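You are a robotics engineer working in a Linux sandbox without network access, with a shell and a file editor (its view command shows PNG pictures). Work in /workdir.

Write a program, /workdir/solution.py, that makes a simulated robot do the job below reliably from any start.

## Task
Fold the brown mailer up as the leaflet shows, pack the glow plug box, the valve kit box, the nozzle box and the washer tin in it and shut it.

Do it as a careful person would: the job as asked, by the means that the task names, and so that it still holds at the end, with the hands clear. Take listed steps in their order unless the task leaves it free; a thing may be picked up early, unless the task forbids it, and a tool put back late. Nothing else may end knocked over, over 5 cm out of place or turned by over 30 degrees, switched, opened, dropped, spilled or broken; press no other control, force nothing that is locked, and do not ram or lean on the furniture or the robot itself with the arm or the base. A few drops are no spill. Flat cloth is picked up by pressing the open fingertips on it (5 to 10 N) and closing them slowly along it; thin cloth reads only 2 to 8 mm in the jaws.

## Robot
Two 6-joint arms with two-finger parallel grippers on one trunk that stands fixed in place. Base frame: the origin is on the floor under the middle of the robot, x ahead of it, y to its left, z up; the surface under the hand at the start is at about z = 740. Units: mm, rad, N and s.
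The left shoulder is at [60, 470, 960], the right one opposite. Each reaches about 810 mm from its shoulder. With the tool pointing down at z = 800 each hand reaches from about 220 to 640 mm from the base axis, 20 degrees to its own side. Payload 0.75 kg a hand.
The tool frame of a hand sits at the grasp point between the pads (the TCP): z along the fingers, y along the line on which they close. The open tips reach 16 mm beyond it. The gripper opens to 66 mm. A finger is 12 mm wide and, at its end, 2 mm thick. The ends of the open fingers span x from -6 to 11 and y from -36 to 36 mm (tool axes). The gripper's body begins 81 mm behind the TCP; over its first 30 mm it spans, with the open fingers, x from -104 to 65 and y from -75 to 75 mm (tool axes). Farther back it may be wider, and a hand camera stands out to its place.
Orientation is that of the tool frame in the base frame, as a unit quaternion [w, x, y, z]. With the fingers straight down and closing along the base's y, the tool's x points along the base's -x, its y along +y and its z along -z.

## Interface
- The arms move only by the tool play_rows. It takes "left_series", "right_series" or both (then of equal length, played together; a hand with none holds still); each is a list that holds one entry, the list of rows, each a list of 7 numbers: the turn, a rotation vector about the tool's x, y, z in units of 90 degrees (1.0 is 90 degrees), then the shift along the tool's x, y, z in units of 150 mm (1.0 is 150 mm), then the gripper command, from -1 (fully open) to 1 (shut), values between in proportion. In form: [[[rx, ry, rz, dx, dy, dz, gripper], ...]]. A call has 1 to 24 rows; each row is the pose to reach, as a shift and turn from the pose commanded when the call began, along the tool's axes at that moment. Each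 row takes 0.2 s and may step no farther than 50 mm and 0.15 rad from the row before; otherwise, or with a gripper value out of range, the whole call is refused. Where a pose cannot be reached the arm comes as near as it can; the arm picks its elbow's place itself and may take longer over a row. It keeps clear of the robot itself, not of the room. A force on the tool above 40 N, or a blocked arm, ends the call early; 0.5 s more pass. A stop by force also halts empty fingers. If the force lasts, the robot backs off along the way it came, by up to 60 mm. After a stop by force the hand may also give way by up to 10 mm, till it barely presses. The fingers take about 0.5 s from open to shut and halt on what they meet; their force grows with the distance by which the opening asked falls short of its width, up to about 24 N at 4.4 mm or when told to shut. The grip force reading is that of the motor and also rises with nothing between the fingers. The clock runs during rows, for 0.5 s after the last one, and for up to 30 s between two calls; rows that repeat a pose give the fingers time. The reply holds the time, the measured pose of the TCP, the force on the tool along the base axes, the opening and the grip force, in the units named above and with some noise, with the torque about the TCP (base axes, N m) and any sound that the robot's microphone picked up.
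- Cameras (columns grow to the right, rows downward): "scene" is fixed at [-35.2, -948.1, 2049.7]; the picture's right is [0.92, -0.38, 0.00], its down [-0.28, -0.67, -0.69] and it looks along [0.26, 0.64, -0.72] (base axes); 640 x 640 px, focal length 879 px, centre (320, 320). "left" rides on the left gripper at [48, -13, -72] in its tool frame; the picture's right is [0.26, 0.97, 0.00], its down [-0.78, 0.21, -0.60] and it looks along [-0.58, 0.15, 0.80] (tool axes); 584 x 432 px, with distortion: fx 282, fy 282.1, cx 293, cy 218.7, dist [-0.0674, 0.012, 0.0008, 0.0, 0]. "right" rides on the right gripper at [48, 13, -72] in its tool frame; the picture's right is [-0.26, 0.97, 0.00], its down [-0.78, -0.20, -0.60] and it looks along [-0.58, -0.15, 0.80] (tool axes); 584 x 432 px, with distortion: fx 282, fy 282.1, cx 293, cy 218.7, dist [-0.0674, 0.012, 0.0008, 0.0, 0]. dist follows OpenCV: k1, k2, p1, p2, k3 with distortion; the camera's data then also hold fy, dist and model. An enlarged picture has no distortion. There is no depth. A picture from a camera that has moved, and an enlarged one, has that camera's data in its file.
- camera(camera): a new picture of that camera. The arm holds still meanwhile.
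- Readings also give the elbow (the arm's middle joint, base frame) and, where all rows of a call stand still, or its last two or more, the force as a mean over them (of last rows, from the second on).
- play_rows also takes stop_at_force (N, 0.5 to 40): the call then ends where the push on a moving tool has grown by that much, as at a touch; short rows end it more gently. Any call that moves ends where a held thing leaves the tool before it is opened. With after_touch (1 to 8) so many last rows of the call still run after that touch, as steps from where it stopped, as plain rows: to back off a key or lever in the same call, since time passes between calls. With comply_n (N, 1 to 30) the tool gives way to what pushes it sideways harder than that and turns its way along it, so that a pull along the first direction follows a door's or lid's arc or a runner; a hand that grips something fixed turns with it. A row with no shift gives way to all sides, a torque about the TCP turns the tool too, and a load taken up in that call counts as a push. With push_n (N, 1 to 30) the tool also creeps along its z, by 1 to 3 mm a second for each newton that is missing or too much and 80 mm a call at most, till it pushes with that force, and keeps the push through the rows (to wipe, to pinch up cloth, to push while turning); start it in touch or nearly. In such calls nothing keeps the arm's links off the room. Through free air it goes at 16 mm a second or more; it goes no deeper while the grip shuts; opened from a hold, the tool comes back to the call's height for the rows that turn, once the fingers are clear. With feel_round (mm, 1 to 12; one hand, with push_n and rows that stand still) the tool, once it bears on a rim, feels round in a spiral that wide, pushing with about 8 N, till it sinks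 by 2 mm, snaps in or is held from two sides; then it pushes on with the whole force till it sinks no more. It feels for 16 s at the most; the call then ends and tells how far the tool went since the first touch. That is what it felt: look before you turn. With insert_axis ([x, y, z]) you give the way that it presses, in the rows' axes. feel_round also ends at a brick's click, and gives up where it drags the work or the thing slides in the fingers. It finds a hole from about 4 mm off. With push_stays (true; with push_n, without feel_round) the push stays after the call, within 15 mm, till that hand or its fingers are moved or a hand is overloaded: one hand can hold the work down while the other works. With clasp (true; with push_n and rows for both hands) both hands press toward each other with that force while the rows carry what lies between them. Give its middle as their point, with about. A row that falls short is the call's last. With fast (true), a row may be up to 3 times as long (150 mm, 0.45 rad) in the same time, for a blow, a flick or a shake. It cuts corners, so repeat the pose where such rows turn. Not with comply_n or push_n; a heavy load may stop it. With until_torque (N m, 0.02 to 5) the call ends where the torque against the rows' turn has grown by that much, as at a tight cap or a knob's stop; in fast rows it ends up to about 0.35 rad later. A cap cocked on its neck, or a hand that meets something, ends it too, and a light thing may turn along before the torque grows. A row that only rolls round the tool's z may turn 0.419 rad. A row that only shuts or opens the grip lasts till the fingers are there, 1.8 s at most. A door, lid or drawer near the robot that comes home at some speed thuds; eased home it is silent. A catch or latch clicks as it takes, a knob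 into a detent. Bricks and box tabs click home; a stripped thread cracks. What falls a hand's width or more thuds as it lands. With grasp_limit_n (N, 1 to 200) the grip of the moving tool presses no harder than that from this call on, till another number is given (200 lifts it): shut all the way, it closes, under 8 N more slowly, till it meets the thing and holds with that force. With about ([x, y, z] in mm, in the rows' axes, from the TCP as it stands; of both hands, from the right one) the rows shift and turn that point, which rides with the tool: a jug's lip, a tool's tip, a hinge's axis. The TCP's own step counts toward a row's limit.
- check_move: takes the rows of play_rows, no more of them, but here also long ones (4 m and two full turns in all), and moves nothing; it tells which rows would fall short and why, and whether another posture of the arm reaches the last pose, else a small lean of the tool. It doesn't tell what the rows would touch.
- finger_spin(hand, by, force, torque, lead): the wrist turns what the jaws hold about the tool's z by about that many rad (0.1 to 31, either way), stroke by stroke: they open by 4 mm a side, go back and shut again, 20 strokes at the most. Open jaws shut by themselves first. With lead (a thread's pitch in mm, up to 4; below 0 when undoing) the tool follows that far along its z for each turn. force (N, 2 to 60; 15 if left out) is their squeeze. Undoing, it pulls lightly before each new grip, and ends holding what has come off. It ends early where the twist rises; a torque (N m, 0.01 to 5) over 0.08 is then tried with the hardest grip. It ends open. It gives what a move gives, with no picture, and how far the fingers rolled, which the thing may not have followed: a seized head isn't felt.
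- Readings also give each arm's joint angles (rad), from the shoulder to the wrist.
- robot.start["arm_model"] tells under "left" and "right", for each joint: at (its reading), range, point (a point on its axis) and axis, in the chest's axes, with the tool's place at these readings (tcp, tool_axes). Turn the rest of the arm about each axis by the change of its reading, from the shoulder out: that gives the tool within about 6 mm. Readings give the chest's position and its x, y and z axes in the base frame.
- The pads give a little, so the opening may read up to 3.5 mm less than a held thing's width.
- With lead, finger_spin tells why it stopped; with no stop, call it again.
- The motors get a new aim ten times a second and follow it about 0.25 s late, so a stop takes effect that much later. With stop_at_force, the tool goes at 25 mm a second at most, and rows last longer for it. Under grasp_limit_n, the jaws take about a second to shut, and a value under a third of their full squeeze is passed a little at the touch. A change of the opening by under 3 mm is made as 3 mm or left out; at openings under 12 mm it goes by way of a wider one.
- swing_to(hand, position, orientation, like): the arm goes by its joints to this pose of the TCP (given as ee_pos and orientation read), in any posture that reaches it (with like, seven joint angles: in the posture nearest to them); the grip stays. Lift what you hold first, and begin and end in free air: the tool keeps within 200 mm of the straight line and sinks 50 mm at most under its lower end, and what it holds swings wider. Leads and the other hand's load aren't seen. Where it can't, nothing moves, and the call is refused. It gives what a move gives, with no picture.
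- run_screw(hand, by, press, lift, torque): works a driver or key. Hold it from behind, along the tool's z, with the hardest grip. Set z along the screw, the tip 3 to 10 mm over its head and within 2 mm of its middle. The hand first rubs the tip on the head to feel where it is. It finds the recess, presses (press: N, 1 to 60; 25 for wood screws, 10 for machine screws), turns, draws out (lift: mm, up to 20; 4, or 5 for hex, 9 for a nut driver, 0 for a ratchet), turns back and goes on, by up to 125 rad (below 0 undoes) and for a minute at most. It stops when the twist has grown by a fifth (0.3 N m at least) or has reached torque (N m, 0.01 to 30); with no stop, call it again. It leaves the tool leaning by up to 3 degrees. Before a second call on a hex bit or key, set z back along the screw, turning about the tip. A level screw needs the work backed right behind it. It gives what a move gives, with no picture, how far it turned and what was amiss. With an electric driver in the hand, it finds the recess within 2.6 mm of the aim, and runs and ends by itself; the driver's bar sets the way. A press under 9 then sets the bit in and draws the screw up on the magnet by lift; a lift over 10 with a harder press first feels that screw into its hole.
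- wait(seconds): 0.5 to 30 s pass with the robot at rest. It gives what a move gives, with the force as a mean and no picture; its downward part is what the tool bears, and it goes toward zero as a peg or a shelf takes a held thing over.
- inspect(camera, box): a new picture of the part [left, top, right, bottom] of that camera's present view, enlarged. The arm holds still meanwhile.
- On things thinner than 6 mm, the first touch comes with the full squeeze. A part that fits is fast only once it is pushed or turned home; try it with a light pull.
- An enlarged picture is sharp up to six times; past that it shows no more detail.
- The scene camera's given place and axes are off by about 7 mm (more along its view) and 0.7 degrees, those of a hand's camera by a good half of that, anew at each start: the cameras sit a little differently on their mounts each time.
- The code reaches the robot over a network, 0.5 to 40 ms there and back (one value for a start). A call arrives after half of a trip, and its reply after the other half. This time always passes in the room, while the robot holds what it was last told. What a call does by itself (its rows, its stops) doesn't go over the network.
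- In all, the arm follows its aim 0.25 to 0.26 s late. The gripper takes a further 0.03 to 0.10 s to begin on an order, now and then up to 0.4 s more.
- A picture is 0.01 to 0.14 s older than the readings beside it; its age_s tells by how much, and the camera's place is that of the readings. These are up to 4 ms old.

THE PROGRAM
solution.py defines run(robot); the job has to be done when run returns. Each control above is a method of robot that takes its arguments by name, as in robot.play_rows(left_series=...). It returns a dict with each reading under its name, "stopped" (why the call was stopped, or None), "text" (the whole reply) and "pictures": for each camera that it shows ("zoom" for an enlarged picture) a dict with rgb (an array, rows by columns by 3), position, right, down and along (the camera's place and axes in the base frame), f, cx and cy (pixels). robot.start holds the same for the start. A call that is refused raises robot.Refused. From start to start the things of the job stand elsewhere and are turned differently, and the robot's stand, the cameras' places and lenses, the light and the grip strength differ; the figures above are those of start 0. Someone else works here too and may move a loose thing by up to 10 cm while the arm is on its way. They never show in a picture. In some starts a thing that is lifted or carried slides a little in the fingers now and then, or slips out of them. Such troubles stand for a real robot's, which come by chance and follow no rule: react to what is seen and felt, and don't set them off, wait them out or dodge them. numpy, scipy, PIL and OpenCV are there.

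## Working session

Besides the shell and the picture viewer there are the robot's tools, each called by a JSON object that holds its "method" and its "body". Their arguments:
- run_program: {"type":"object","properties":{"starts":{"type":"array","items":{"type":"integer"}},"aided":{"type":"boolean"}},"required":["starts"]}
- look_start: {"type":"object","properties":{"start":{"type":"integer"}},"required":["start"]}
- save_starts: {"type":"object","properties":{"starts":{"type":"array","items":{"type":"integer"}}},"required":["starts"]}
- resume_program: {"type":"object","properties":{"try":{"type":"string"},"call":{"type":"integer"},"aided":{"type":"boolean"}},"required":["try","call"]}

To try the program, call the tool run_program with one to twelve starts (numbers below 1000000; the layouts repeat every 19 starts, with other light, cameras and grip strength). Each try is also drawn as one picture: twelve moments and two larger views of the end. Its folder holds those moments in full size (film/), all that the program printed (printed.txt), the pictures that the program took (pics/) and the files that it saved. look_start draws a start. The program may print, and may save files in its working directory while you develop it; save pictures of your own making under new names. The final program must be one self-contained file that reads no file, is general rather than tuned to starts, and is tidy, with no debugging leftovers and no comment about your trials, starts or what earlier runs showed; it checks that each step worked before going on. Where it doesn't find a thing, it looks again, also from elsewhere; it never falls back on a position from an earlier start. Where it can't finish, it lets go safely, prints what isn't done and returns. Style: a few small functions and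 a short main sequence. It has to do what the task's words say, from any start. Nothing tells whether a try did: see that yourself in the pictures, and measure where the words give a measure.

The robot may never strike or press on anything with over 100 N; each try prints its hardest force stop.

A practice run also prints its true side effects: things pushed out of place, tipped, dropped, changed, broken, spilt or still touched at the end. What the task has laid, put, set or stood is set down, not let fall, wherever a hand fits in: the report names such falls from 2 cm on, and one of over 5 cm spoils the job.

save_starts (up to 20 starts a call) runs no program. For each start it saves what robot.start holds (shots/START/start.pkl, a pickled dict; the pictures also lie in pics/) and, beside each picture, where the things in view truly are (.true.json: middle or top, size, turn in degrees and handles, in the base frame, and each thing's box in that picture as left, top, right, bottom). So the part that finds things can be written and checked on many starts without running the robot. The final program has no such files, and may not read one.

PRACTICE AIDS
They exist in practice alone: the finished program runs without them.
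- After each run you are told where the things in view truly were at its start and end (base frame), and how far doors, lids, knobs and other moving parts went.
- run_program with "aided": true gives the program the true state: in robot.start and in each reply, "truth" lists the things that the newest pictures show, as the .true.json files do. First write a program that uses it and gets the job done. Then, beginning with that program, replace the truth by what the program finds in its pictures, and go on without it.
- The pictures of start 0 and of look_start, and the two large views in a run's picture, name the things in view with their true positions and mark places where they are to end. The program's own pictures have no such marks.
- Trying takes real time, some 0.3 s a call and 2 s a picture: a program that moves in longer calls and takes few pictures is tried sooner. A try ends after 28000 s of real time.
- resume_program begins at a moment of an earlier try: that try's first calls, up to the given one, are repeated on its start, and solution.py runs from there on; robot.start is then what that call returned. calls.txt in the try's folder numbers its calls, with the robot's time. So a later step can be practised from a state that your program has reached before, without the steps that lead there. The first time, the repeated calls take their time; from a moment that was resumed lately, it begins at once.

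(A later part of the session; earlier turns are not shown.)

View /workdir/pics/m.png

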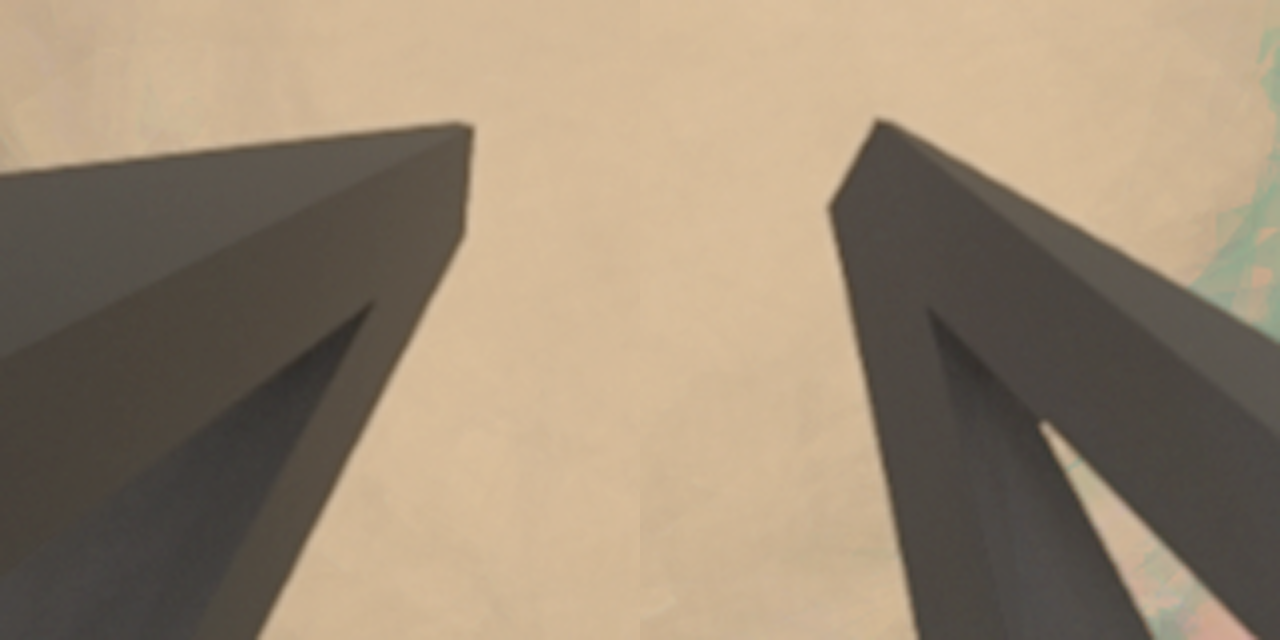

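```bash
cd /workdir; ls; ls dev runs; wc -l dev/*.py; cat dev/base.py
```

```text
dev
geo.py
pics
rect.py
runs
shots
solution.py
start0
dev:
S0.pkl
a2.py
a3.py
a4.py
a5.py
a6.py
base.py
dbg.py
e1.py
e10.py
e11.py
e12.py
e2.py
e3.py
e4.py
e5.py
e6.py
e7.py
e8.py
e9.py
fake.py
fits.pkl
job.py
kin0.py
lib0.py
m1.py
m2.py
maps.py
mk.sh
mont.py
off.py
see.py
t1.py
t2.py
t3.py
t4.py
t5.py
vis0.py

runs:
002_start8
003_start5
004_start5
005_start5
006_start16
007_start16
007_start5
008_start5
009_start5
010_start5
011_start5
012_start5
013_start5
014_start5
015_start5
016_start5
017_start0
017_start11
017_start17
018_start0
019_start0
   24 dev/a2.py
   27 dev/a3.py
   24 dev/a4.py
   29 dev/a5.py
   27 dev/a6.py
  191 dev/base.py
   65 dev/dbg.py
   36 dev/e1.py
   20 dev/e10.py
   21 dev/e11.py
   39 dev/e12.py
   29 dev/e2.py
   20 dev/e3.py
   20 dev/e4.py
   17 dev/e5.py
   24 dev/e6.py
   27 dev/e7.py
   25 dev/e8.py
   31 dev/e9.py
   56 dev/fake.py
   76 dev/job.py
   26 dev/kin0.py
   88 dev/lib0.py
    4 dev/m1.py
   20 dev/m2.py
   15 dev/maps.py
   17 dev/mont.py
   18 dev/off.py
  205 dev/see.py
    9 dev/t1.py
   19 dev/t2.py
   18 dev/t3.py
   30 dev/t4.py
    6 dev/t5.py
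   67 dev/vis0.py
 1370 total
import cv2
import numpy as np
from scipy.ndimage import map_coordinates
from scipy.optimize import least_squares
from scipy.spatial.transform import Rotation

TABLE = 740.0
TIP = np.array([1.5, 0.0, 15.5])
UP = np.array([0.0, 0.0, 1.0])
FINGER = np.array([[x, y, z] for z, xs, ys in ((0, (-6, 6), (0, 2.5)), (-70, (-28, 28), (0, 26))) for x in xs for y in ys], float)
DOWN = np.diag([-1.0, 1.0, -1.0])
GIVE = np.array([10.0, 3.35, 3.0, 15.0, 12.0, 70.0]) * 1e-3


class Failed(Exception):
    """A step that could not be done."""


def vec(*a):
    return np.array(a, float)


def turn(v):
    return Rotation.from_rotvec(v).as_matrix()


def rotvec(R):
    return Rotation.from_matrix(R).as_rotvec()


def Rx(deg):
    return turn([np.radians(deg), 0, 0])


def Ry(deg):
    return turn([0, np.radians(deg), 0])


def Rz(deg):
    return turn([0, 0, np.radians(deg)])


def cross(a, b):
    return a[..., [1, 2, 0]] * b[..., [2, 0, 1]] - a[..., [2, 0, 1]] * b[..., [1, 2, 0]]


class Arm:
    """One arm. Poses are those of the point between the fingertips, corrected by the joints' zero errors."""

    def __init__(self, name, start):
        model, six = start["arm_model"][name], [0, 1, 3, 4, 5, 6]
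        chest = vec(*start["chest position"])
        self.name, self.side = name, 1 if name == "left" else -1
        self.q0, self.limits = np.array(model["at"])[six], np.array(model["range"])[six]
        self.points, axes = np.array(model["point"])[six] + chest, np.array(model["axis"], float)[six]
        self.axes = axes / np.linalg.norm(axes, axis=1)[:, None]
        self.R0 = Rotation.from_matrix(np.array(model["tool_axes"]).T).as_matrix()
        self.p0 = np.array(model["tcp"]) + chest + self.R0 @ TIP
        self.zero, self.lean, self.load = np.zeros(6), np.zeros(6), np.zeros(3)
        self.read(start)
        self.resync()
        view, (p, R) = View(start["pictures"][name]), self.pose
        self.mount, self.slip = (R.T @ (view.p - p), R.T @ view.R), np.zeros(6)

    def read(self, reply):
        self.reply = reply
        self.raw = np.array(reply[self.name + "_joint angles"])[[0, 1, 3, 4, 5, 6]]
        self.opening = reply[self.name + "_opening"]

    def resync(self):
        R = Rotation.from_quat(np.roll(self.reply[self.name + "_orientation"], -1)).as_matrix()
        self.cmd = (vec(*self.reply[self.name + "_ee_pos"]), R)
        self.aim, self.load, self.gap = self.q, np.zeros(3), self.opening

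    @property
    def q(self):
        return self.raw + self.zero

    @property
    def pose(self):
        return self.chain(self.q)[:2]

    def chain(self, q):
        """Tip position, tool axes, joint axes and joint points."""
        R, t, axes, points = np.eye(3), np.zeros(3), [], []
        for E, axis, point in zip(turn(self.axes * (q - self.q0)[:, None]), self.axes, self.points):
            axes.append(R @ axis)
            points.append(R @ point + t)
            t, R = t + R @ (point - E @ point), R @ E
        return R @ self.p0 + t, R @ self.R0, np.array(axes), np.array(points)

    def eye(self, q, slip=None):
        """Place and axes of the hand's camera."""
        (p, R), slip = self.chain(q)[:2], self.slip if slip is None else slip
        return p + R @ (self.mount[0] + slip[:3]), R @ turn(slip[3:]) @ self.mount[1]

    def solve(self, p, R, q):
        """Joint angles for a pose, near q, and how far they miss it."""
        for _ in range(40):
            p1, R1, axes, points = self.chain(q)
            miss = np.r_[p - p1, 200 * rotvec(R @ R1.T)]
            if np.linalg.norm(miss) < 0.05:
                break
            J = np.vstack([cross(axes, p1 - points).T, 200 * axes.T])
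            d = J.T @ np.linalg.solve(J @ J.T + 4 * np.eye(6), miss)
            q = np.clip(q + d * min(1, 0.3 / np.abs(d).max()), self.limits[:, 0] + 0.1, self.limits[:, 1] - 0.1)
        return q, np.linalg.norm(miss)

    def seed(self, p, R):
        """The elbow-up posture for a pose that keeps farthest from the joints' ends."""
        wrist = p - 215 * R[:, 2] - self.points[0]
        waist = np.arctan2(wrist[1], wrist[0]) * self.axes[0, 2]
        tries = [self.solve(p, R, vec(waist, 0.2, 1.6, roll, 1.2, spin)) for roll in (0, 1.2, -1.2) for spin in (0, 2, -2)]
        return min(tries, key=lambda t: t[1] + abs(t[0][3]) / 10)[0]

    def order(self, q, load):
        """The TCP pose to command so that the sagging, sticking joints end at q and press with load."""
        p, R, axes, points = self.chain(q)
        weight = lambda at, kg: -9.81e-3 * kg * cross(axes, at - points)[:, 2]
        torque = (weight((points[1] + points[2]) / 2, 0.8) * vec(0, 1, 0, 0, 0, 0)
                  + weight((points[2] + points[4]) / 2, 0.75) * vec(0, 1, 1, 0, 0, 0)
                  + weight(p - R @ vec(13, 0, 130), 0.9) - cross(axes, p - points) @ load / 1000)
        sag = GIVE * torque + vec(0, -0.0037, 0, 0, -0.001, 0)
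        friction = vec(4.6, 3 + 1.25 * abs(torque[1]), 7.6, 2, 2, 5) * 1e-3
        p, R = self.chain(q - self.zero - sag + friction * self.lean)[:2]
        return p - R @ TIP, R


class Rig:
    """Both arms and the calls that move them."""

    def __init__(self, robot):
        self.robot, self.heard = robot, ""
        self.left, self.right = self.arms = [Arm(name, robot.start) for name in ("left", "right")]

    def take(self, reply):
        for arm in self.arms:
            arm.read(reply)
        self.heard += reply["text"]
        return reply

    def trace(self, arm, ways, step, q=None):
        """Joint angles, opening and load for each row along waypoints (position, axes, opening, load)."""
        q = arm.aim if q is None else q
        (p, R), gap, load, rows = arm.chain(q)[:2], arm.gap, arm.load, []
        for way in ways:
            p1, R1, gap1, load1 = [b if a is None else a for a, b in zip((*way, None, None, None), (p, R, gap, load))]
            d = rotvec(R.T @ R1)
            n = int(max(1, np.ceil(np.linalg.norm(p1 - p) / step), np.ceil(np.linalg.norm(d) / min(0.11, step / 90))))
            for f in np.arange(1, n + 1) / n:
                q, miss = arm.solve(p + (p1 - p) * f, R @ turn(d * f), q)
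                if miss > 1:
                    raise Failed(f"the {arm.name} hand cannot reach {np.round(p1)}")
                rows.append((q, gap + (gap1 - gap) * f, load + (load1 - load) * f))
            p, R, gap, load = p1, R1, gap1, load1
        return rows

    def play(self, plans, **options):
        """Runs rows of joint angles for one or both arms."""
        n = max(map(len, plans.values()))
        for first in range(0, n, 24):
            series = {}
            for arm, rows in plans.items():
                (p0, R0), out = arm.cmd, []
                for k in range(first, min(n, first + 24)):
                    q, arm.gap, arm.load = rows[min(k, len(rows) - 1)]
                    arm.lean, arm.aim = np.clip(arm.lean + (q - arm.aim) / 0.002, -1, 1), q
                    p, R = arm.cmd = arm.order(q, arm.load)
                    grip = np.clip(1 - arm.gap / 33, -1, 1)
                    out.append(np.r_[rotvec(R0.T @ R) / (np.pi / 2), R0.T @ (p - p0) / 150, grip].tolist())
                series[arm.name + "_series"] = [out]
            reply = self.take(self.robot.play_rows(**series, **options))
            if reply["stopped"] or "out of reach" in reply["text"]:
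                for arm in plans:
                    arm.resync()
                return False
        return True

    def move(self, arm, *ways, step=30, rest=0, **options):
        rows = self.trace(arm, ways, step)
        return self.play({arm: rows + rows[-1:] * rest}, **options)

    def swing(self, arm, p, R, seed=None):
        """Goes by the joints to a pose in free air."""
        q, miss = arm.solve(p, R, arm.seed(p, R) if seed is None else seed)
        if miss > 1:
            raise Failed(f"the {arm.name} hand cannot reach {np.round(p)}")
        arm.lean, arm.aim, arm.load = np.sign(q - arm.q), q, np.zeros(3)
        p, R = arm.cmd = arm.order(q, arm.load)
        self.take(self.robot.swing_to(hand=arm.name, position=p.tolist(), like=np.insert(q, 2, 0).tolist(),
                                      orientation=np.roll(Rotation.from_matrix(R).as_quat(), 1).tolist()))
```

```bash
cd /workdir; cat dev/see.py
```

```text
def panels():
    """The blank's panels: parent, a point on the crease, the way from the crease to the far edge, and the outline."""
    def both(half):
        return half + [(x, -y) for x, y in half[::-1]]

    found = {"base": (None, (0, 0), (1, 0), both([(-54, 93), (54, 93)])),
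             "front": ("base", (-54, 0), (-1, 0), both([(-112, 11), (-112, 91), (-54, 91)])),
             "back": ("base", (54, 0), (1, 0), both([(54, 91), (112, 91)])),
             "lid": ("back", (112, 0), (1, 0), both([(112, 83), (217, 83)])),
             "flap": ("lid", (217, 0), (1, 0), both([(217, 78), (250, 78), (263, 73), (268.5, 60)]))}
    ear = [(57, 90), (57, 141.5), (94, 141.5), (108, 116), (109.5, 90)]
    for s, side in ((1, "L"), (-1, "R")):
        for name, parent, x, y, outline in (
                ("front ear", "front", -83, 90, [(-x, y) for x, y in ear]), ("back ear", "back", 83, 90, ear),
                ("wing", "lid", 175, 82, [(113, 82), (121, 101), (132, 113), (145, 124), (158, 132), (193, 132), (209.5, 82)]),
                ("outer", "base", 0, 93, [(-55.5, 93), (-55.5, 151), (55.5, 151), (55.5, 93)]),
                ("top", "outer" + side, 0, 151, [(-55.5, 151), (-52, 158), (52, 158), (55.5, 151)]),
                ("inner", "top" + side, 0, 158, [(-51.5, 158), (-49, 216.5), (49, 216.5), (51.5, 158)])):
            found[name + side] = (parent, (x, s * y), (0, s), [(x, s * y) for x, y in outline])
    return {name: (parent, vec(*at, 1.5), vec(*way, 0), cv2.convexHull(np.array(outline, "f4"))[:, 0].astype(float))
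            for name, (parent, at, way, outline) in found.items()}


def rims(step=4):
    """Points along every panel's outline, with the outward direction and the panel's number."""
    rows = []
    for k, (_, _, _, outline) in enumerate(PANELS.values()):
        for a, b in zip(outline, np.roll(outline, -1, 0)):
            length = np.linalg.norm(b - a)
            t, n = (b - a) / length, max(1, int((length - 3) / step))
            rows += [(*(a + t * (1.5 + f * (length - 3))), 1.5, t[1], -t[0], 0, k) for f in (np.arange(n) + 0.5) / n]
    rows = np.array(rows)
    x, y = np.abs(rows[:, :2]).T
    rows = rows[~((rows[:, 0] < -111) & (y < 13) | (y > 216) & (x > 15) & (x < 41))]
    return rows[:, :3], rows[:, 3:6], rows[:, 6].astype(int)


PANELS = panels()
NAMES = list(PANELS)
RIM, RIM_OUT, RIM_PANEL = rims()


class Mailer:
    """The mailer's place (x, y, turn in degrees) and the angle of each crease."""

    def __init__(self, place, angles=None):
        self.place, self.angles = vec(*place), dict(angles or dict.fromkeys(NAMES, 0.0))

    @property
    def R(self):
        return Rz(self.place[2])

    def at(self, x, y, z=0.0):
        return vec(*self.place[:2], TABLE) + self.R @ vec(x, y, z)

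    def frames(self):
        """For each panel the turn and shift that take it from the flat blank into the room."""
        found = {"base": (self.R, self.at(0, 0))}
        folds = turn([cross(way, UP) * np.radians(self.angles[name]) for name, (_, _, way, _) in PANELS.items()])
        for E, (name, (parent, crease, _, _)) in zip(folds[1:], list(PANELS.items())[1:]):
            R, t = found[parent]
            found[name] = (R @ E, t + R @ (crease - E @ crease))
        return np.array([f[0] for f in found.values()]), np.array([f[1] for f in found.values()])

    def rim(self, eye):
        """The outline points on the faces turned to the eye, their outward directions and the faces' normals."""
        R, t = (a[RIM_PANEL] for a in self.frames())
        P, normal = np.einsum("nij,nj->ni", R, RIM) + t, R[:, :, 2]
        normal = normal * np.sign(((eye - P) * normal).sum(1))[:, None]
        return P + 1.5 * normal, np.einsum("nij,nj->ni", R, RIM_OUT), normal

    def meets(self, eye, P):
        """How far along the lines of sight through P the first panel lies (1 is at P)."""
        first = np.full(len(P), np.inf)
        for R, t, (_, _, _, outline) in zip(*self.frames(), PANELS.values()):
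            e, d = (eye - t) @ R, (P - eye) @ R
            f = (1.5 + 1.5 * np.sign(e[2]) - e[2]) / (d[:, 2] + 1e-9)
            hit, side = (e + f[:, None] * d)[:, None, :2] - outline, np.roll(outline, -1, 0) - outline
            inside = (side[:, 0] * hit[..., 1] - side[:, 1] * hit[..., 0] > 0).all(1) & (f > 0)
            first = np.where(inside, np.minimum(first, f), first)
        return first


class View:
    """A picture and the place it was taken from."""

    def __init__(self, picture, pose=None):
        self.picture = picture
        axes = Rotation.from_matrix(np.c_[picture["right"], picture["down"], picture["along"]]).as_matrix()
        self.p, self.R = pose or (vec(*picture["position"]), axes)
        self.rgb = cv2.GaussianBlur(picture["rgb"].astype("f4"), (0, 0), 0.7) + 8
        self.red = np.clip(np.log(self.rgb[..., 0] / self.rgb[..., 1]), -0.2, 0.25)
        glare = np.clip((self.rgb[..., 0] - 245) / 12, 0, 1) * np.clip((255 - self.rgb[..., 2]) / 25, 0, 1)
        self.red = np.where(glare > 0, np.maximum(self.red, 0.2 * glare), self.red).astype("f4")
        self.free = np.ones(self.red.shape, "f4")

    def project(self, P, pose=None):
        p, R = pose or (self.p, self.R)
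        c, C = self.picture, (P - p) @ R
        x, y = C[..., 0] / np.maximum(C[..., 2], 1), C[..., 1] / np.maximum(C[..., 2], 1)
        k1, k2, p1, p2, k3 = c.get("dist", np.zeros(5))
        r = np.minimum(x * x + y * y, 3)
        f = 1 + r * (k1 + r * (k2 + r * k3))
        x, y = x * f + 2 * p1 * x * y + p2 * (r + 2 * x * x), y * f + p1 * (r + 2 * y * y) + 2 * p2 * x * y
        return np.stack([c["cx"] + c["f"] * x - 0.5, c["cy"] + c.get("fy", c["f"]) * y - 0.5], -1)

    def hide_fingers(self, p, R, opening):
        for s in (1, -1):
            corners = p + (FINGER * vec(1, s, 1) + vec(0, s * opening / 2, 0)) @ R.T
            hull = cv2.convexHull(self.project(corners).clip(-3000, 3000).astype("i4"))
            cv2.fillConvexPoly(self.free, hull, 0)
        self.free = cv2.erode(self.free, np.ones((17, 17)))

    def chart(self, middle, half, cell, z=TABLE):
        """The pixels that show a square of the level plane z; rows run along x and columns along y."""
        g = np.arange(-half, half, cell)
        return self.project(np.stack(np.broadcast_arrays(middle[0] + g[:, None], middle[1] + g, z), -1))


def sample(image, uv):
    uv = np.asarray(uv, "f4").reshape(len(uv), -1, 2)
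    return cv2.remap(image, uv[..., 0], uv[..., 1], cv2.INTER_LINEAR)


def visible(view, mailer):
    """Which outline points can be seen, and which of them stand against something else than card."""
    P, out, normal = mailer.rim(view.p)
    ray = (P - view.p) / np.linalg.norm(P - view.p, axis=1)[:, None]
    slant = -(ray * normal).sum(1)
    seen = (sample(view.free, view.project(P))[:, 0] > 0.99) & (mailer.meets(view.p, P) > 0.985) & (slant > 0.15)
    behind = mailer.meets(view.p, P + out * (4 / np.maximum(slant, 0.4))[:, None])
    return seen & (behind > 1.04), np.isinf(behind)


def edges(view, mailer, reach, pick):
    """Searches across the outline for the picture's edge: its pixels, their normals and how clear it is."""
    seen, clear = visible(view, mailer)
    index = np.flatnonzero(seen & pick & (clear | (reach <= 4)))
    P, out, normal = (a[index] for a in mailer.rim(view.p))
    if len(index) < 5:
        return index, P[:, :2], P[:, :2], np.zeros(len(index))
    uv = view.project(P)
    t = view.project(P + cross(out, normal)) - uv
    n = t[:, ::-1] * (1, -1) / np.linalg.norm(t, axis=1)[:, None]
    n *= np.sign((n * (view.project(P + out) - uv)).sum(1))[:, None]
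    s = np.arange(-reach - 3.5, reach + 3.6, 0.5)
    line = uv[:, None] + s[:, None] * n[:, None]
    rgb, red, free, s = sample(view.rgb, line), sample(view.red, line), sample(view.free, line), s[7:-7]
    a, b = rgb[:, 5:-9], rgb[:, 9:-5]
    step = np.linalg.norm(a - b, axis=2) / (np.linalg.norm(rgb[:, 2:-12] + rgb[:, 12:-2], axis=2) + 100) * 2
    gate = np.where(clear[index, None], np.clip((red[:, :-14] - red[:, 14:]) / 0.2, 0, 1), 0.6)
    score = step * gate * free[:, :-14] * free[:, 14:] * (1 - 0.3 * (s / reach) ** 2)
    i, k = np.arange(len(index)), score.argmax(1).clip(1, len(s) - 2)
    bend = np.minimum(step[i, k - 1] - 2 * step[i, k] + step[i, k + 1], -1e-6)
    shift = s[k] + np.clip(0.25 * (step[i, k - 1] - step[i, k + 1]) / bend, -0.3, 0.3)
    return index, uv + shift[:, None] * n, n, np.clip(score[i, k] / 0.06 - 0.6, 0, 1)


def fit(view, mailer, doubts, reaches, camera=(0.7, 0.002), place=(30, 30, 10)):
    """Moves the camera, the mailer and the creases named in doubts (degrees) till the outline lies on the edges."""
    names, (p0, R0), first = list(doubts), (view.p, view.R), Mailer(mailer.place, mailer.angles)
    spread = np.r_[np.repeat(camera, 3), place, list(doubts.values())]
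    x = np.zeros(len(spread))

    def state(x):
        x = x * spread
        angles = {**first.angles, **{name: first.angles[name] + d for name, d in zip(names, x[9:])}}
        return Mailer(first.place + x[6:9], angles), (p0 + x[:3], turn(x[3:6]) @ R0)

    def misses(x):
        model, pose = state(x)
        return ((view.project(model.rim(view.p)[0][index], pose) - uv) * n).sum(1)

    for reach in reaches:
        index, uv, n, weight = edges(view, mailer, reach, np.ones(len(RIM), bool))
        e = misses(x)
        J, noise = np.stack([(misses(x + d) - e) / 1e-3 for d in np.eye(len(x)) * 1e-3], 1), max(reach / 4, 0.6)
        for _ in range(4):
            w = weight / (1 + (e / noise) ** 2) ** 2 / (2 * noise) ** 2
            d = -np.linalg.solve(J.T @ (J * w[:, None]) + np.eye(len(x)), J.T @ (w * e) + x)
            x, e = x + d, e + J @ d
        model, (view.p, view.R) = state(x)
        mailer.place, mailer.angles = model.place, model.angles
    view.matched = (index, (weight > 0.3) & (np.abs(e) < 1.5))
    return view.matched[1].sum() / max(len(index), 60)


def search(view, mailer, middle, half, turns):
    """Where the mailer's flat parts match the red-to-green steps of the table's plane best."""
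    uv = view.chart(middle, half + 300, 4, TABLE + 3)
    chart, known = sample(view.red, uv), sample(view.free, uv)
    chart = np.where(np.abs(chart) > 0.249, 0.1, chart) * known
    best = (-np.inf, None)
    for angle in turns:
        P, out, _ = Mailer((0, 0, angle), mailer.angles).rim(vec(0, 0, 1e5))
        lone = np.isinf(Mailer((0, 0, angle), mailer.angles).meets(vec(0, 0, 1e5), P + 7 * out)) & (P[:, 2] < TABLE + 6)
        pattern = np.zeros((151, 151), "f4")
        for sign in (1, -1):
            np.add.at(pattern, tuple(np.round((P - sign * 7 * out)[lone, :2] / 4 + 75).astype(int).T), sign)
        match = cv2.matchTemplate(cv2.GaussianBlur(chart.astype("f4"), (0, 0), 1.2), pattern, cv2.TM_CCORR)
        i, j = np.unravel_index(match.argmax(), match.shape)
        best = max(best, (match[i, j] / lone.sum(), (middle[0] - half + 4 * i, middle[1] - half + 4 * j, angle)))
    return best
```

```bash
cd /workdir; cat dev/job.py; cat dev/dbg.py; cat dev/mk.sh; cat dev/m1.py
```

```text
def hand(lean=0.0, toward=0.0, spin=0.0):
    """Tool axes: the body leans toward a bearing and, unleaned, the camera's side faces the bearing spin."""
    return turn(Rz(toward) @ vec(0, np.radians(lean), 0)) @ Rz(spin + 180) @ DOWN


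class Job(Rig):
    """The robot with what it knows of the mailer."""

    def __init__(self, robot):
        super().__init__(robot)
        self.mailer, self.arm = None, self.left

    def picture(self, arm):
        view = View(self.robot.camera(camera=arm.name)["pictures"][arm.name], arm.eye(arm.q))
        d = np.linalg.norm(vec(*view.picture['position']) - arm.eye(arm.raw, np.zeros(6))[0])
        if d > 0.6: log('camera moved', d)
        view.hide_fingers(*arm.pose, arm.opening)
        return view

    def station(self, arm, target, R, distance):
        """The tip's place from which the camera has the target a little above the middle of its picture."""
        return target - R @ (arm.mount[0] + distance * arm.mount[1] @ vec(0, -0.17, 0.985))

    def reaches(self, arm, p, R):
        return arm.solve(p, R, arm.seed(p, R))[1] < 1


def find_mailer(job):
    for arm in job.arms:
        job.swing(arm, vec(300, arm.side * 440, 1020), hand(0, 0, 180))
    for _ in range(3):
        view, mailer = View(job.robot.camera(camera="scene")["pictures"]["scene"]), Mailer((0, 0, 0))
        mailer.place = vec(*search(view, mailer, (420, 100), 400, np.arange(-180, 180, 4.0))[1])
        if fit(view, mailer, {}, (8, 5, 3, 2), camera=(7, 0.012)) > 0.45:
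            job.mailer = mailer
            return
    raise Failed("the flat mailer was not found")


def solve_errors(arm, sights, place):
    """Fits the joints' zero errors, the camera's slip on its mount and the mailer's place to the sights."""
    spread = np.r_[[0.05] * 6, [3] * 3, [0.006] * 3, 50, 50, 10]

    def misses(x):
        mailer, out = Mailer(place + x[12:] * spread[12:]), [x]
        for raw, p, R in sights:
            p1, R1 = arm.eye(raw + x[:6] * spread[:6], x[6:12] * spread[6:12])
            out += [(p1 + R1 @ p - mailer.at(50, 0)) / 0.8, rotvec(R1 @ R @ mailer.R.T) / 0.004]
        return np.concatenate(out)

    x = least_squares(misses, np.zeros(15), loss="soft_l1", f_scale=2).x
    arm.zero, arm.slip, shift = np.split(x * spread, [6, 12])
    return place + shift, np.abs(misses(x)[15:]).max()


def calibrate(job, arm):
    """Learns the arm's errors from pictures of the flat blank taken in several postures."""
    sights = []
    for lean, toward, spin in ((20, 180, 0), (0, 0, 180), (35, 90, 270), (0, 0, 90), (40, 0, 180), (0, 0, 270),
                               (35, 270, 90), (25, 0, 90), (20, 90, 180)):
        R = job.mailer.R @ hand(lean, toward, spin)
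        p = job.station(arm, job.mailer.at(50, 0), R, 290)
        if p[2] < TABLE + 110 or not job.reaches(arm, p, R):
            continue
        job.swing(arm, p, R)
        view, seen = job.picture(arm), Mailer(job.mailer.place)
        seen.place = vec(*search(view, seen, seen.place, 140, seen.place[2] + np.arange(-12, 13, 1.5))[1])
        for reaches in ((24, 16, 10, 6, 4, 3, 2), (40, 30, 24, 16, 10, 6, 4, 3, 2)):
            if fit(view, seen, {}, reaches, camera=(15, 0.06), place=(0.01, 0.01, 0.01)) > 0.8:
                sights.append((arm.raw, view.R.T @ (seen.at(50, 0) - view.p), view.R.T @ seen.R))
                job.mailer.place, worst = solve_errors(arm, sights, job.mailer.place)
                log('cal', lean, toward, spin, view.matched[1].sum(), len(view.matched[1]), job.mailer.place, round(worst, 1), arm.zero*1000, arm.slip[:3], arm.slip[3:]*1000)
                break
    arm.aim = arm.q


import json
np.set_printoptions(precision=1, suppress=True, linewidth=200)
def log(*a):
    with open('log.txt', 'a') as f: print(*a, file=f)
ABBR = lambda n: ''.join(w[0] for w in n.replace('brown mailer ', '').split()).upper()
JOBS = [None]
class Spy:
    def __init__(s, robot, n): s.robot, s.n, s.start, s.Refused, s.T, s.scene = robot, n, robot.start, robot.Refused, {}, None
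    def __getattr__(s, name):
        def call(**k):
            try: r = getattr(s.robot, name)(**k)
            except s.Refused as e:
                log('  REFUSED', name, e); raise
            s.n += 1; s.last = r
            if 'scene' in r.get('pictures', {}): s.scene = r['pictures']['scene']
            extra = [l for l in r['text'].split('\n') if l and not l.startswith(('left_', 'right_', 'chest', 'clock', 'left joints', 'right joints', 'stops so'))]
            if (extra or r['stopped']) and name not in ('camera', 'inspect'): log('  TXT', s.n, r.get('clock'), extra, r['stopped'])
            if name in ('camera', 'inspect') and r.get('truth'):
                T = {t['name']: t for t in r['truth']}; s.T.update(T); b = T.get('brown mailer')
                log('   #%d' % s.n, ' '.join('%s=%.0f' % (ABBR(n), t['now']) for n, t in sorted(T.items()) if 'now' in t and abs(t['now']) > .5), b and (b['centre'], b['yaw']+90, b['tilt']))
            return r
        return call
def cam(job, c=None): job.robot.camera(camera=c or job.arm.name)
def zoom(job, P, size):
    s = job.robot
    if s.scene is None: s.camera(camera='scene')
    c = s.scene; d = np.asarray(P, float)-c['position']; z = d@c['along']
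    u, v = c['cx']+c['f']*(d@c['right'])/z, c['cy']+c['f']*(d@c['down'])/z; w = size/2*c['f']/z
    u = np.clip(u, w, 640-w); v = np.clip(v, w, 640-w)
    s.inspect(camera='scene', box=[int(u-w), int(v-w), int(u+w), int(v+w)])
def show(job, tag='', arm=None):
    arm = arm or job.arm; m = job.mailer; p, R = arm.pose; pa, Ra = arm.chain(arm.aim)[:2]; r = arm.reply; h = R[:, 1]*arm.opening/2
    log(tag, r['clock'], 'tips', m.R.T@(p+h-m.at(0, 0)), m.R.T@(p-h-m.at(0, 0)), 'err', m.R.T@(p-pa), 'F', m.R.T@np.array(r.get(arm.name+'_mean force', r[arm.name+'_wrist_force'])), 'op', arm.opening, r[arm.name+'_finger_force'])
def overlay(view, m, tag):
    im = np.ascontiguousarray(view.picture['rgb'][..., ::-1]); im = (255*(im/255.)**.8).astype('u1')
    idx, ok = view.matched
    for (u, v), o in zip(view.project(m.rim(view.p)[0][idx]), ok): cv2.circle(im, (int(u*16), int(v*16)), 14, (255, 255, 0) if o else (0, 0, 255), -1, cv2.LINE_AA, 4)
    cv2.imwrite('ov_%s.jpg' % tag, im)
def plain(o):
    if isinstance(o, np.ndarray): return {'@': o.tolist()}
    if isinstance(o, tuple): return {'()': [plain(x) for x in o]}
    if isinstance(o, list): return [plain(x) for x in o]
    if isinstance(o, dict): return {k: plain(v) for k, v in o.items()}
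    return o.item() if isinstance(o, np.generic) else o
def unplain(o):
    if isinstance(o, list): return [unplain(x) for x in o]
    if not isinstance(o, dict): return o
    return np.array(o['@']) if '@' in o else tuple(unplain(x) for x in o['()']) if '()' in o else {k: unplain(v) for k, v in o.items()}
ARMKEYS = 'q0 limits points axes R0 p0 zero lean load cmd aim gap mount slip'.split()
def mark(job, name):
    st = dict(n=job.robot.n, arms=[{k: getattr(a, k) for k in ARMKEYS} for a in job.arms], place=job.mailer.place, angles=job.mailer.angles, arm=job.arm.name,
              more={k: v for k, v in vars(job).items() if k not in ('robot', 'left', 'right', 'arms', 'arm', 'mailer', 'heard')})
    json.dump(plain(st), open('mark_%s.json' % name, 'w')); log('== mark', name, job.robot.n, job.robot.last.get('clock'))
def begin(robot):
    st = unplain(globals().get('STATE'))
    spy = Spy(robot, st['n'] if st else 0); spy.last = robot.start
    if not st:
        JOBS[0] = Job(spy); return JOBS[0]
    job = JOBS[0] = Job.__new__(Job); job.robot, job.heard, job.arms = spy, '', []
    for name, d in zip(('left', 'right'), st['arms']):
        a = Arm.__new__(Arm); a.name, a.side = name, 1 if name == 'left' else -1; vars(a).update(d); a.read(robot.start); job.arms.append(a)
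    job.left, job.right = job.arms; job.arm = getattr(job, st['arm']); job.mailer = Mailer(st['place'], st['angles']); vars(job).update(st['more'])
    return job
#!/bin/bash
# mk.sh main.py [run mark]
cd /workdir/dev; cat base.py see.py job.py $(ls fold.py pack.py 2>/dev/null) dbg.py $1 > /workdir/solution.py
if [ -n "$2" ]; then d=$(ls -d /workdir/runs/$2* | head -1); python3 -c "
import json; s=json.load(open('$d/mark_$3.json')); open('/workdir/solution.py','a').write('\nSTATE = %r\n'%s); print('$(basename $d)', s['n'])"; fi
python3 -m py_compile /workdir/solution.py; rm -rf /workdir/__pycache__
def run(robot):
    job = begin(robot)
    find_mailer(job); log(job.mailer.place)
    calibrate(job, job.left); mark(job, 'cal')
```

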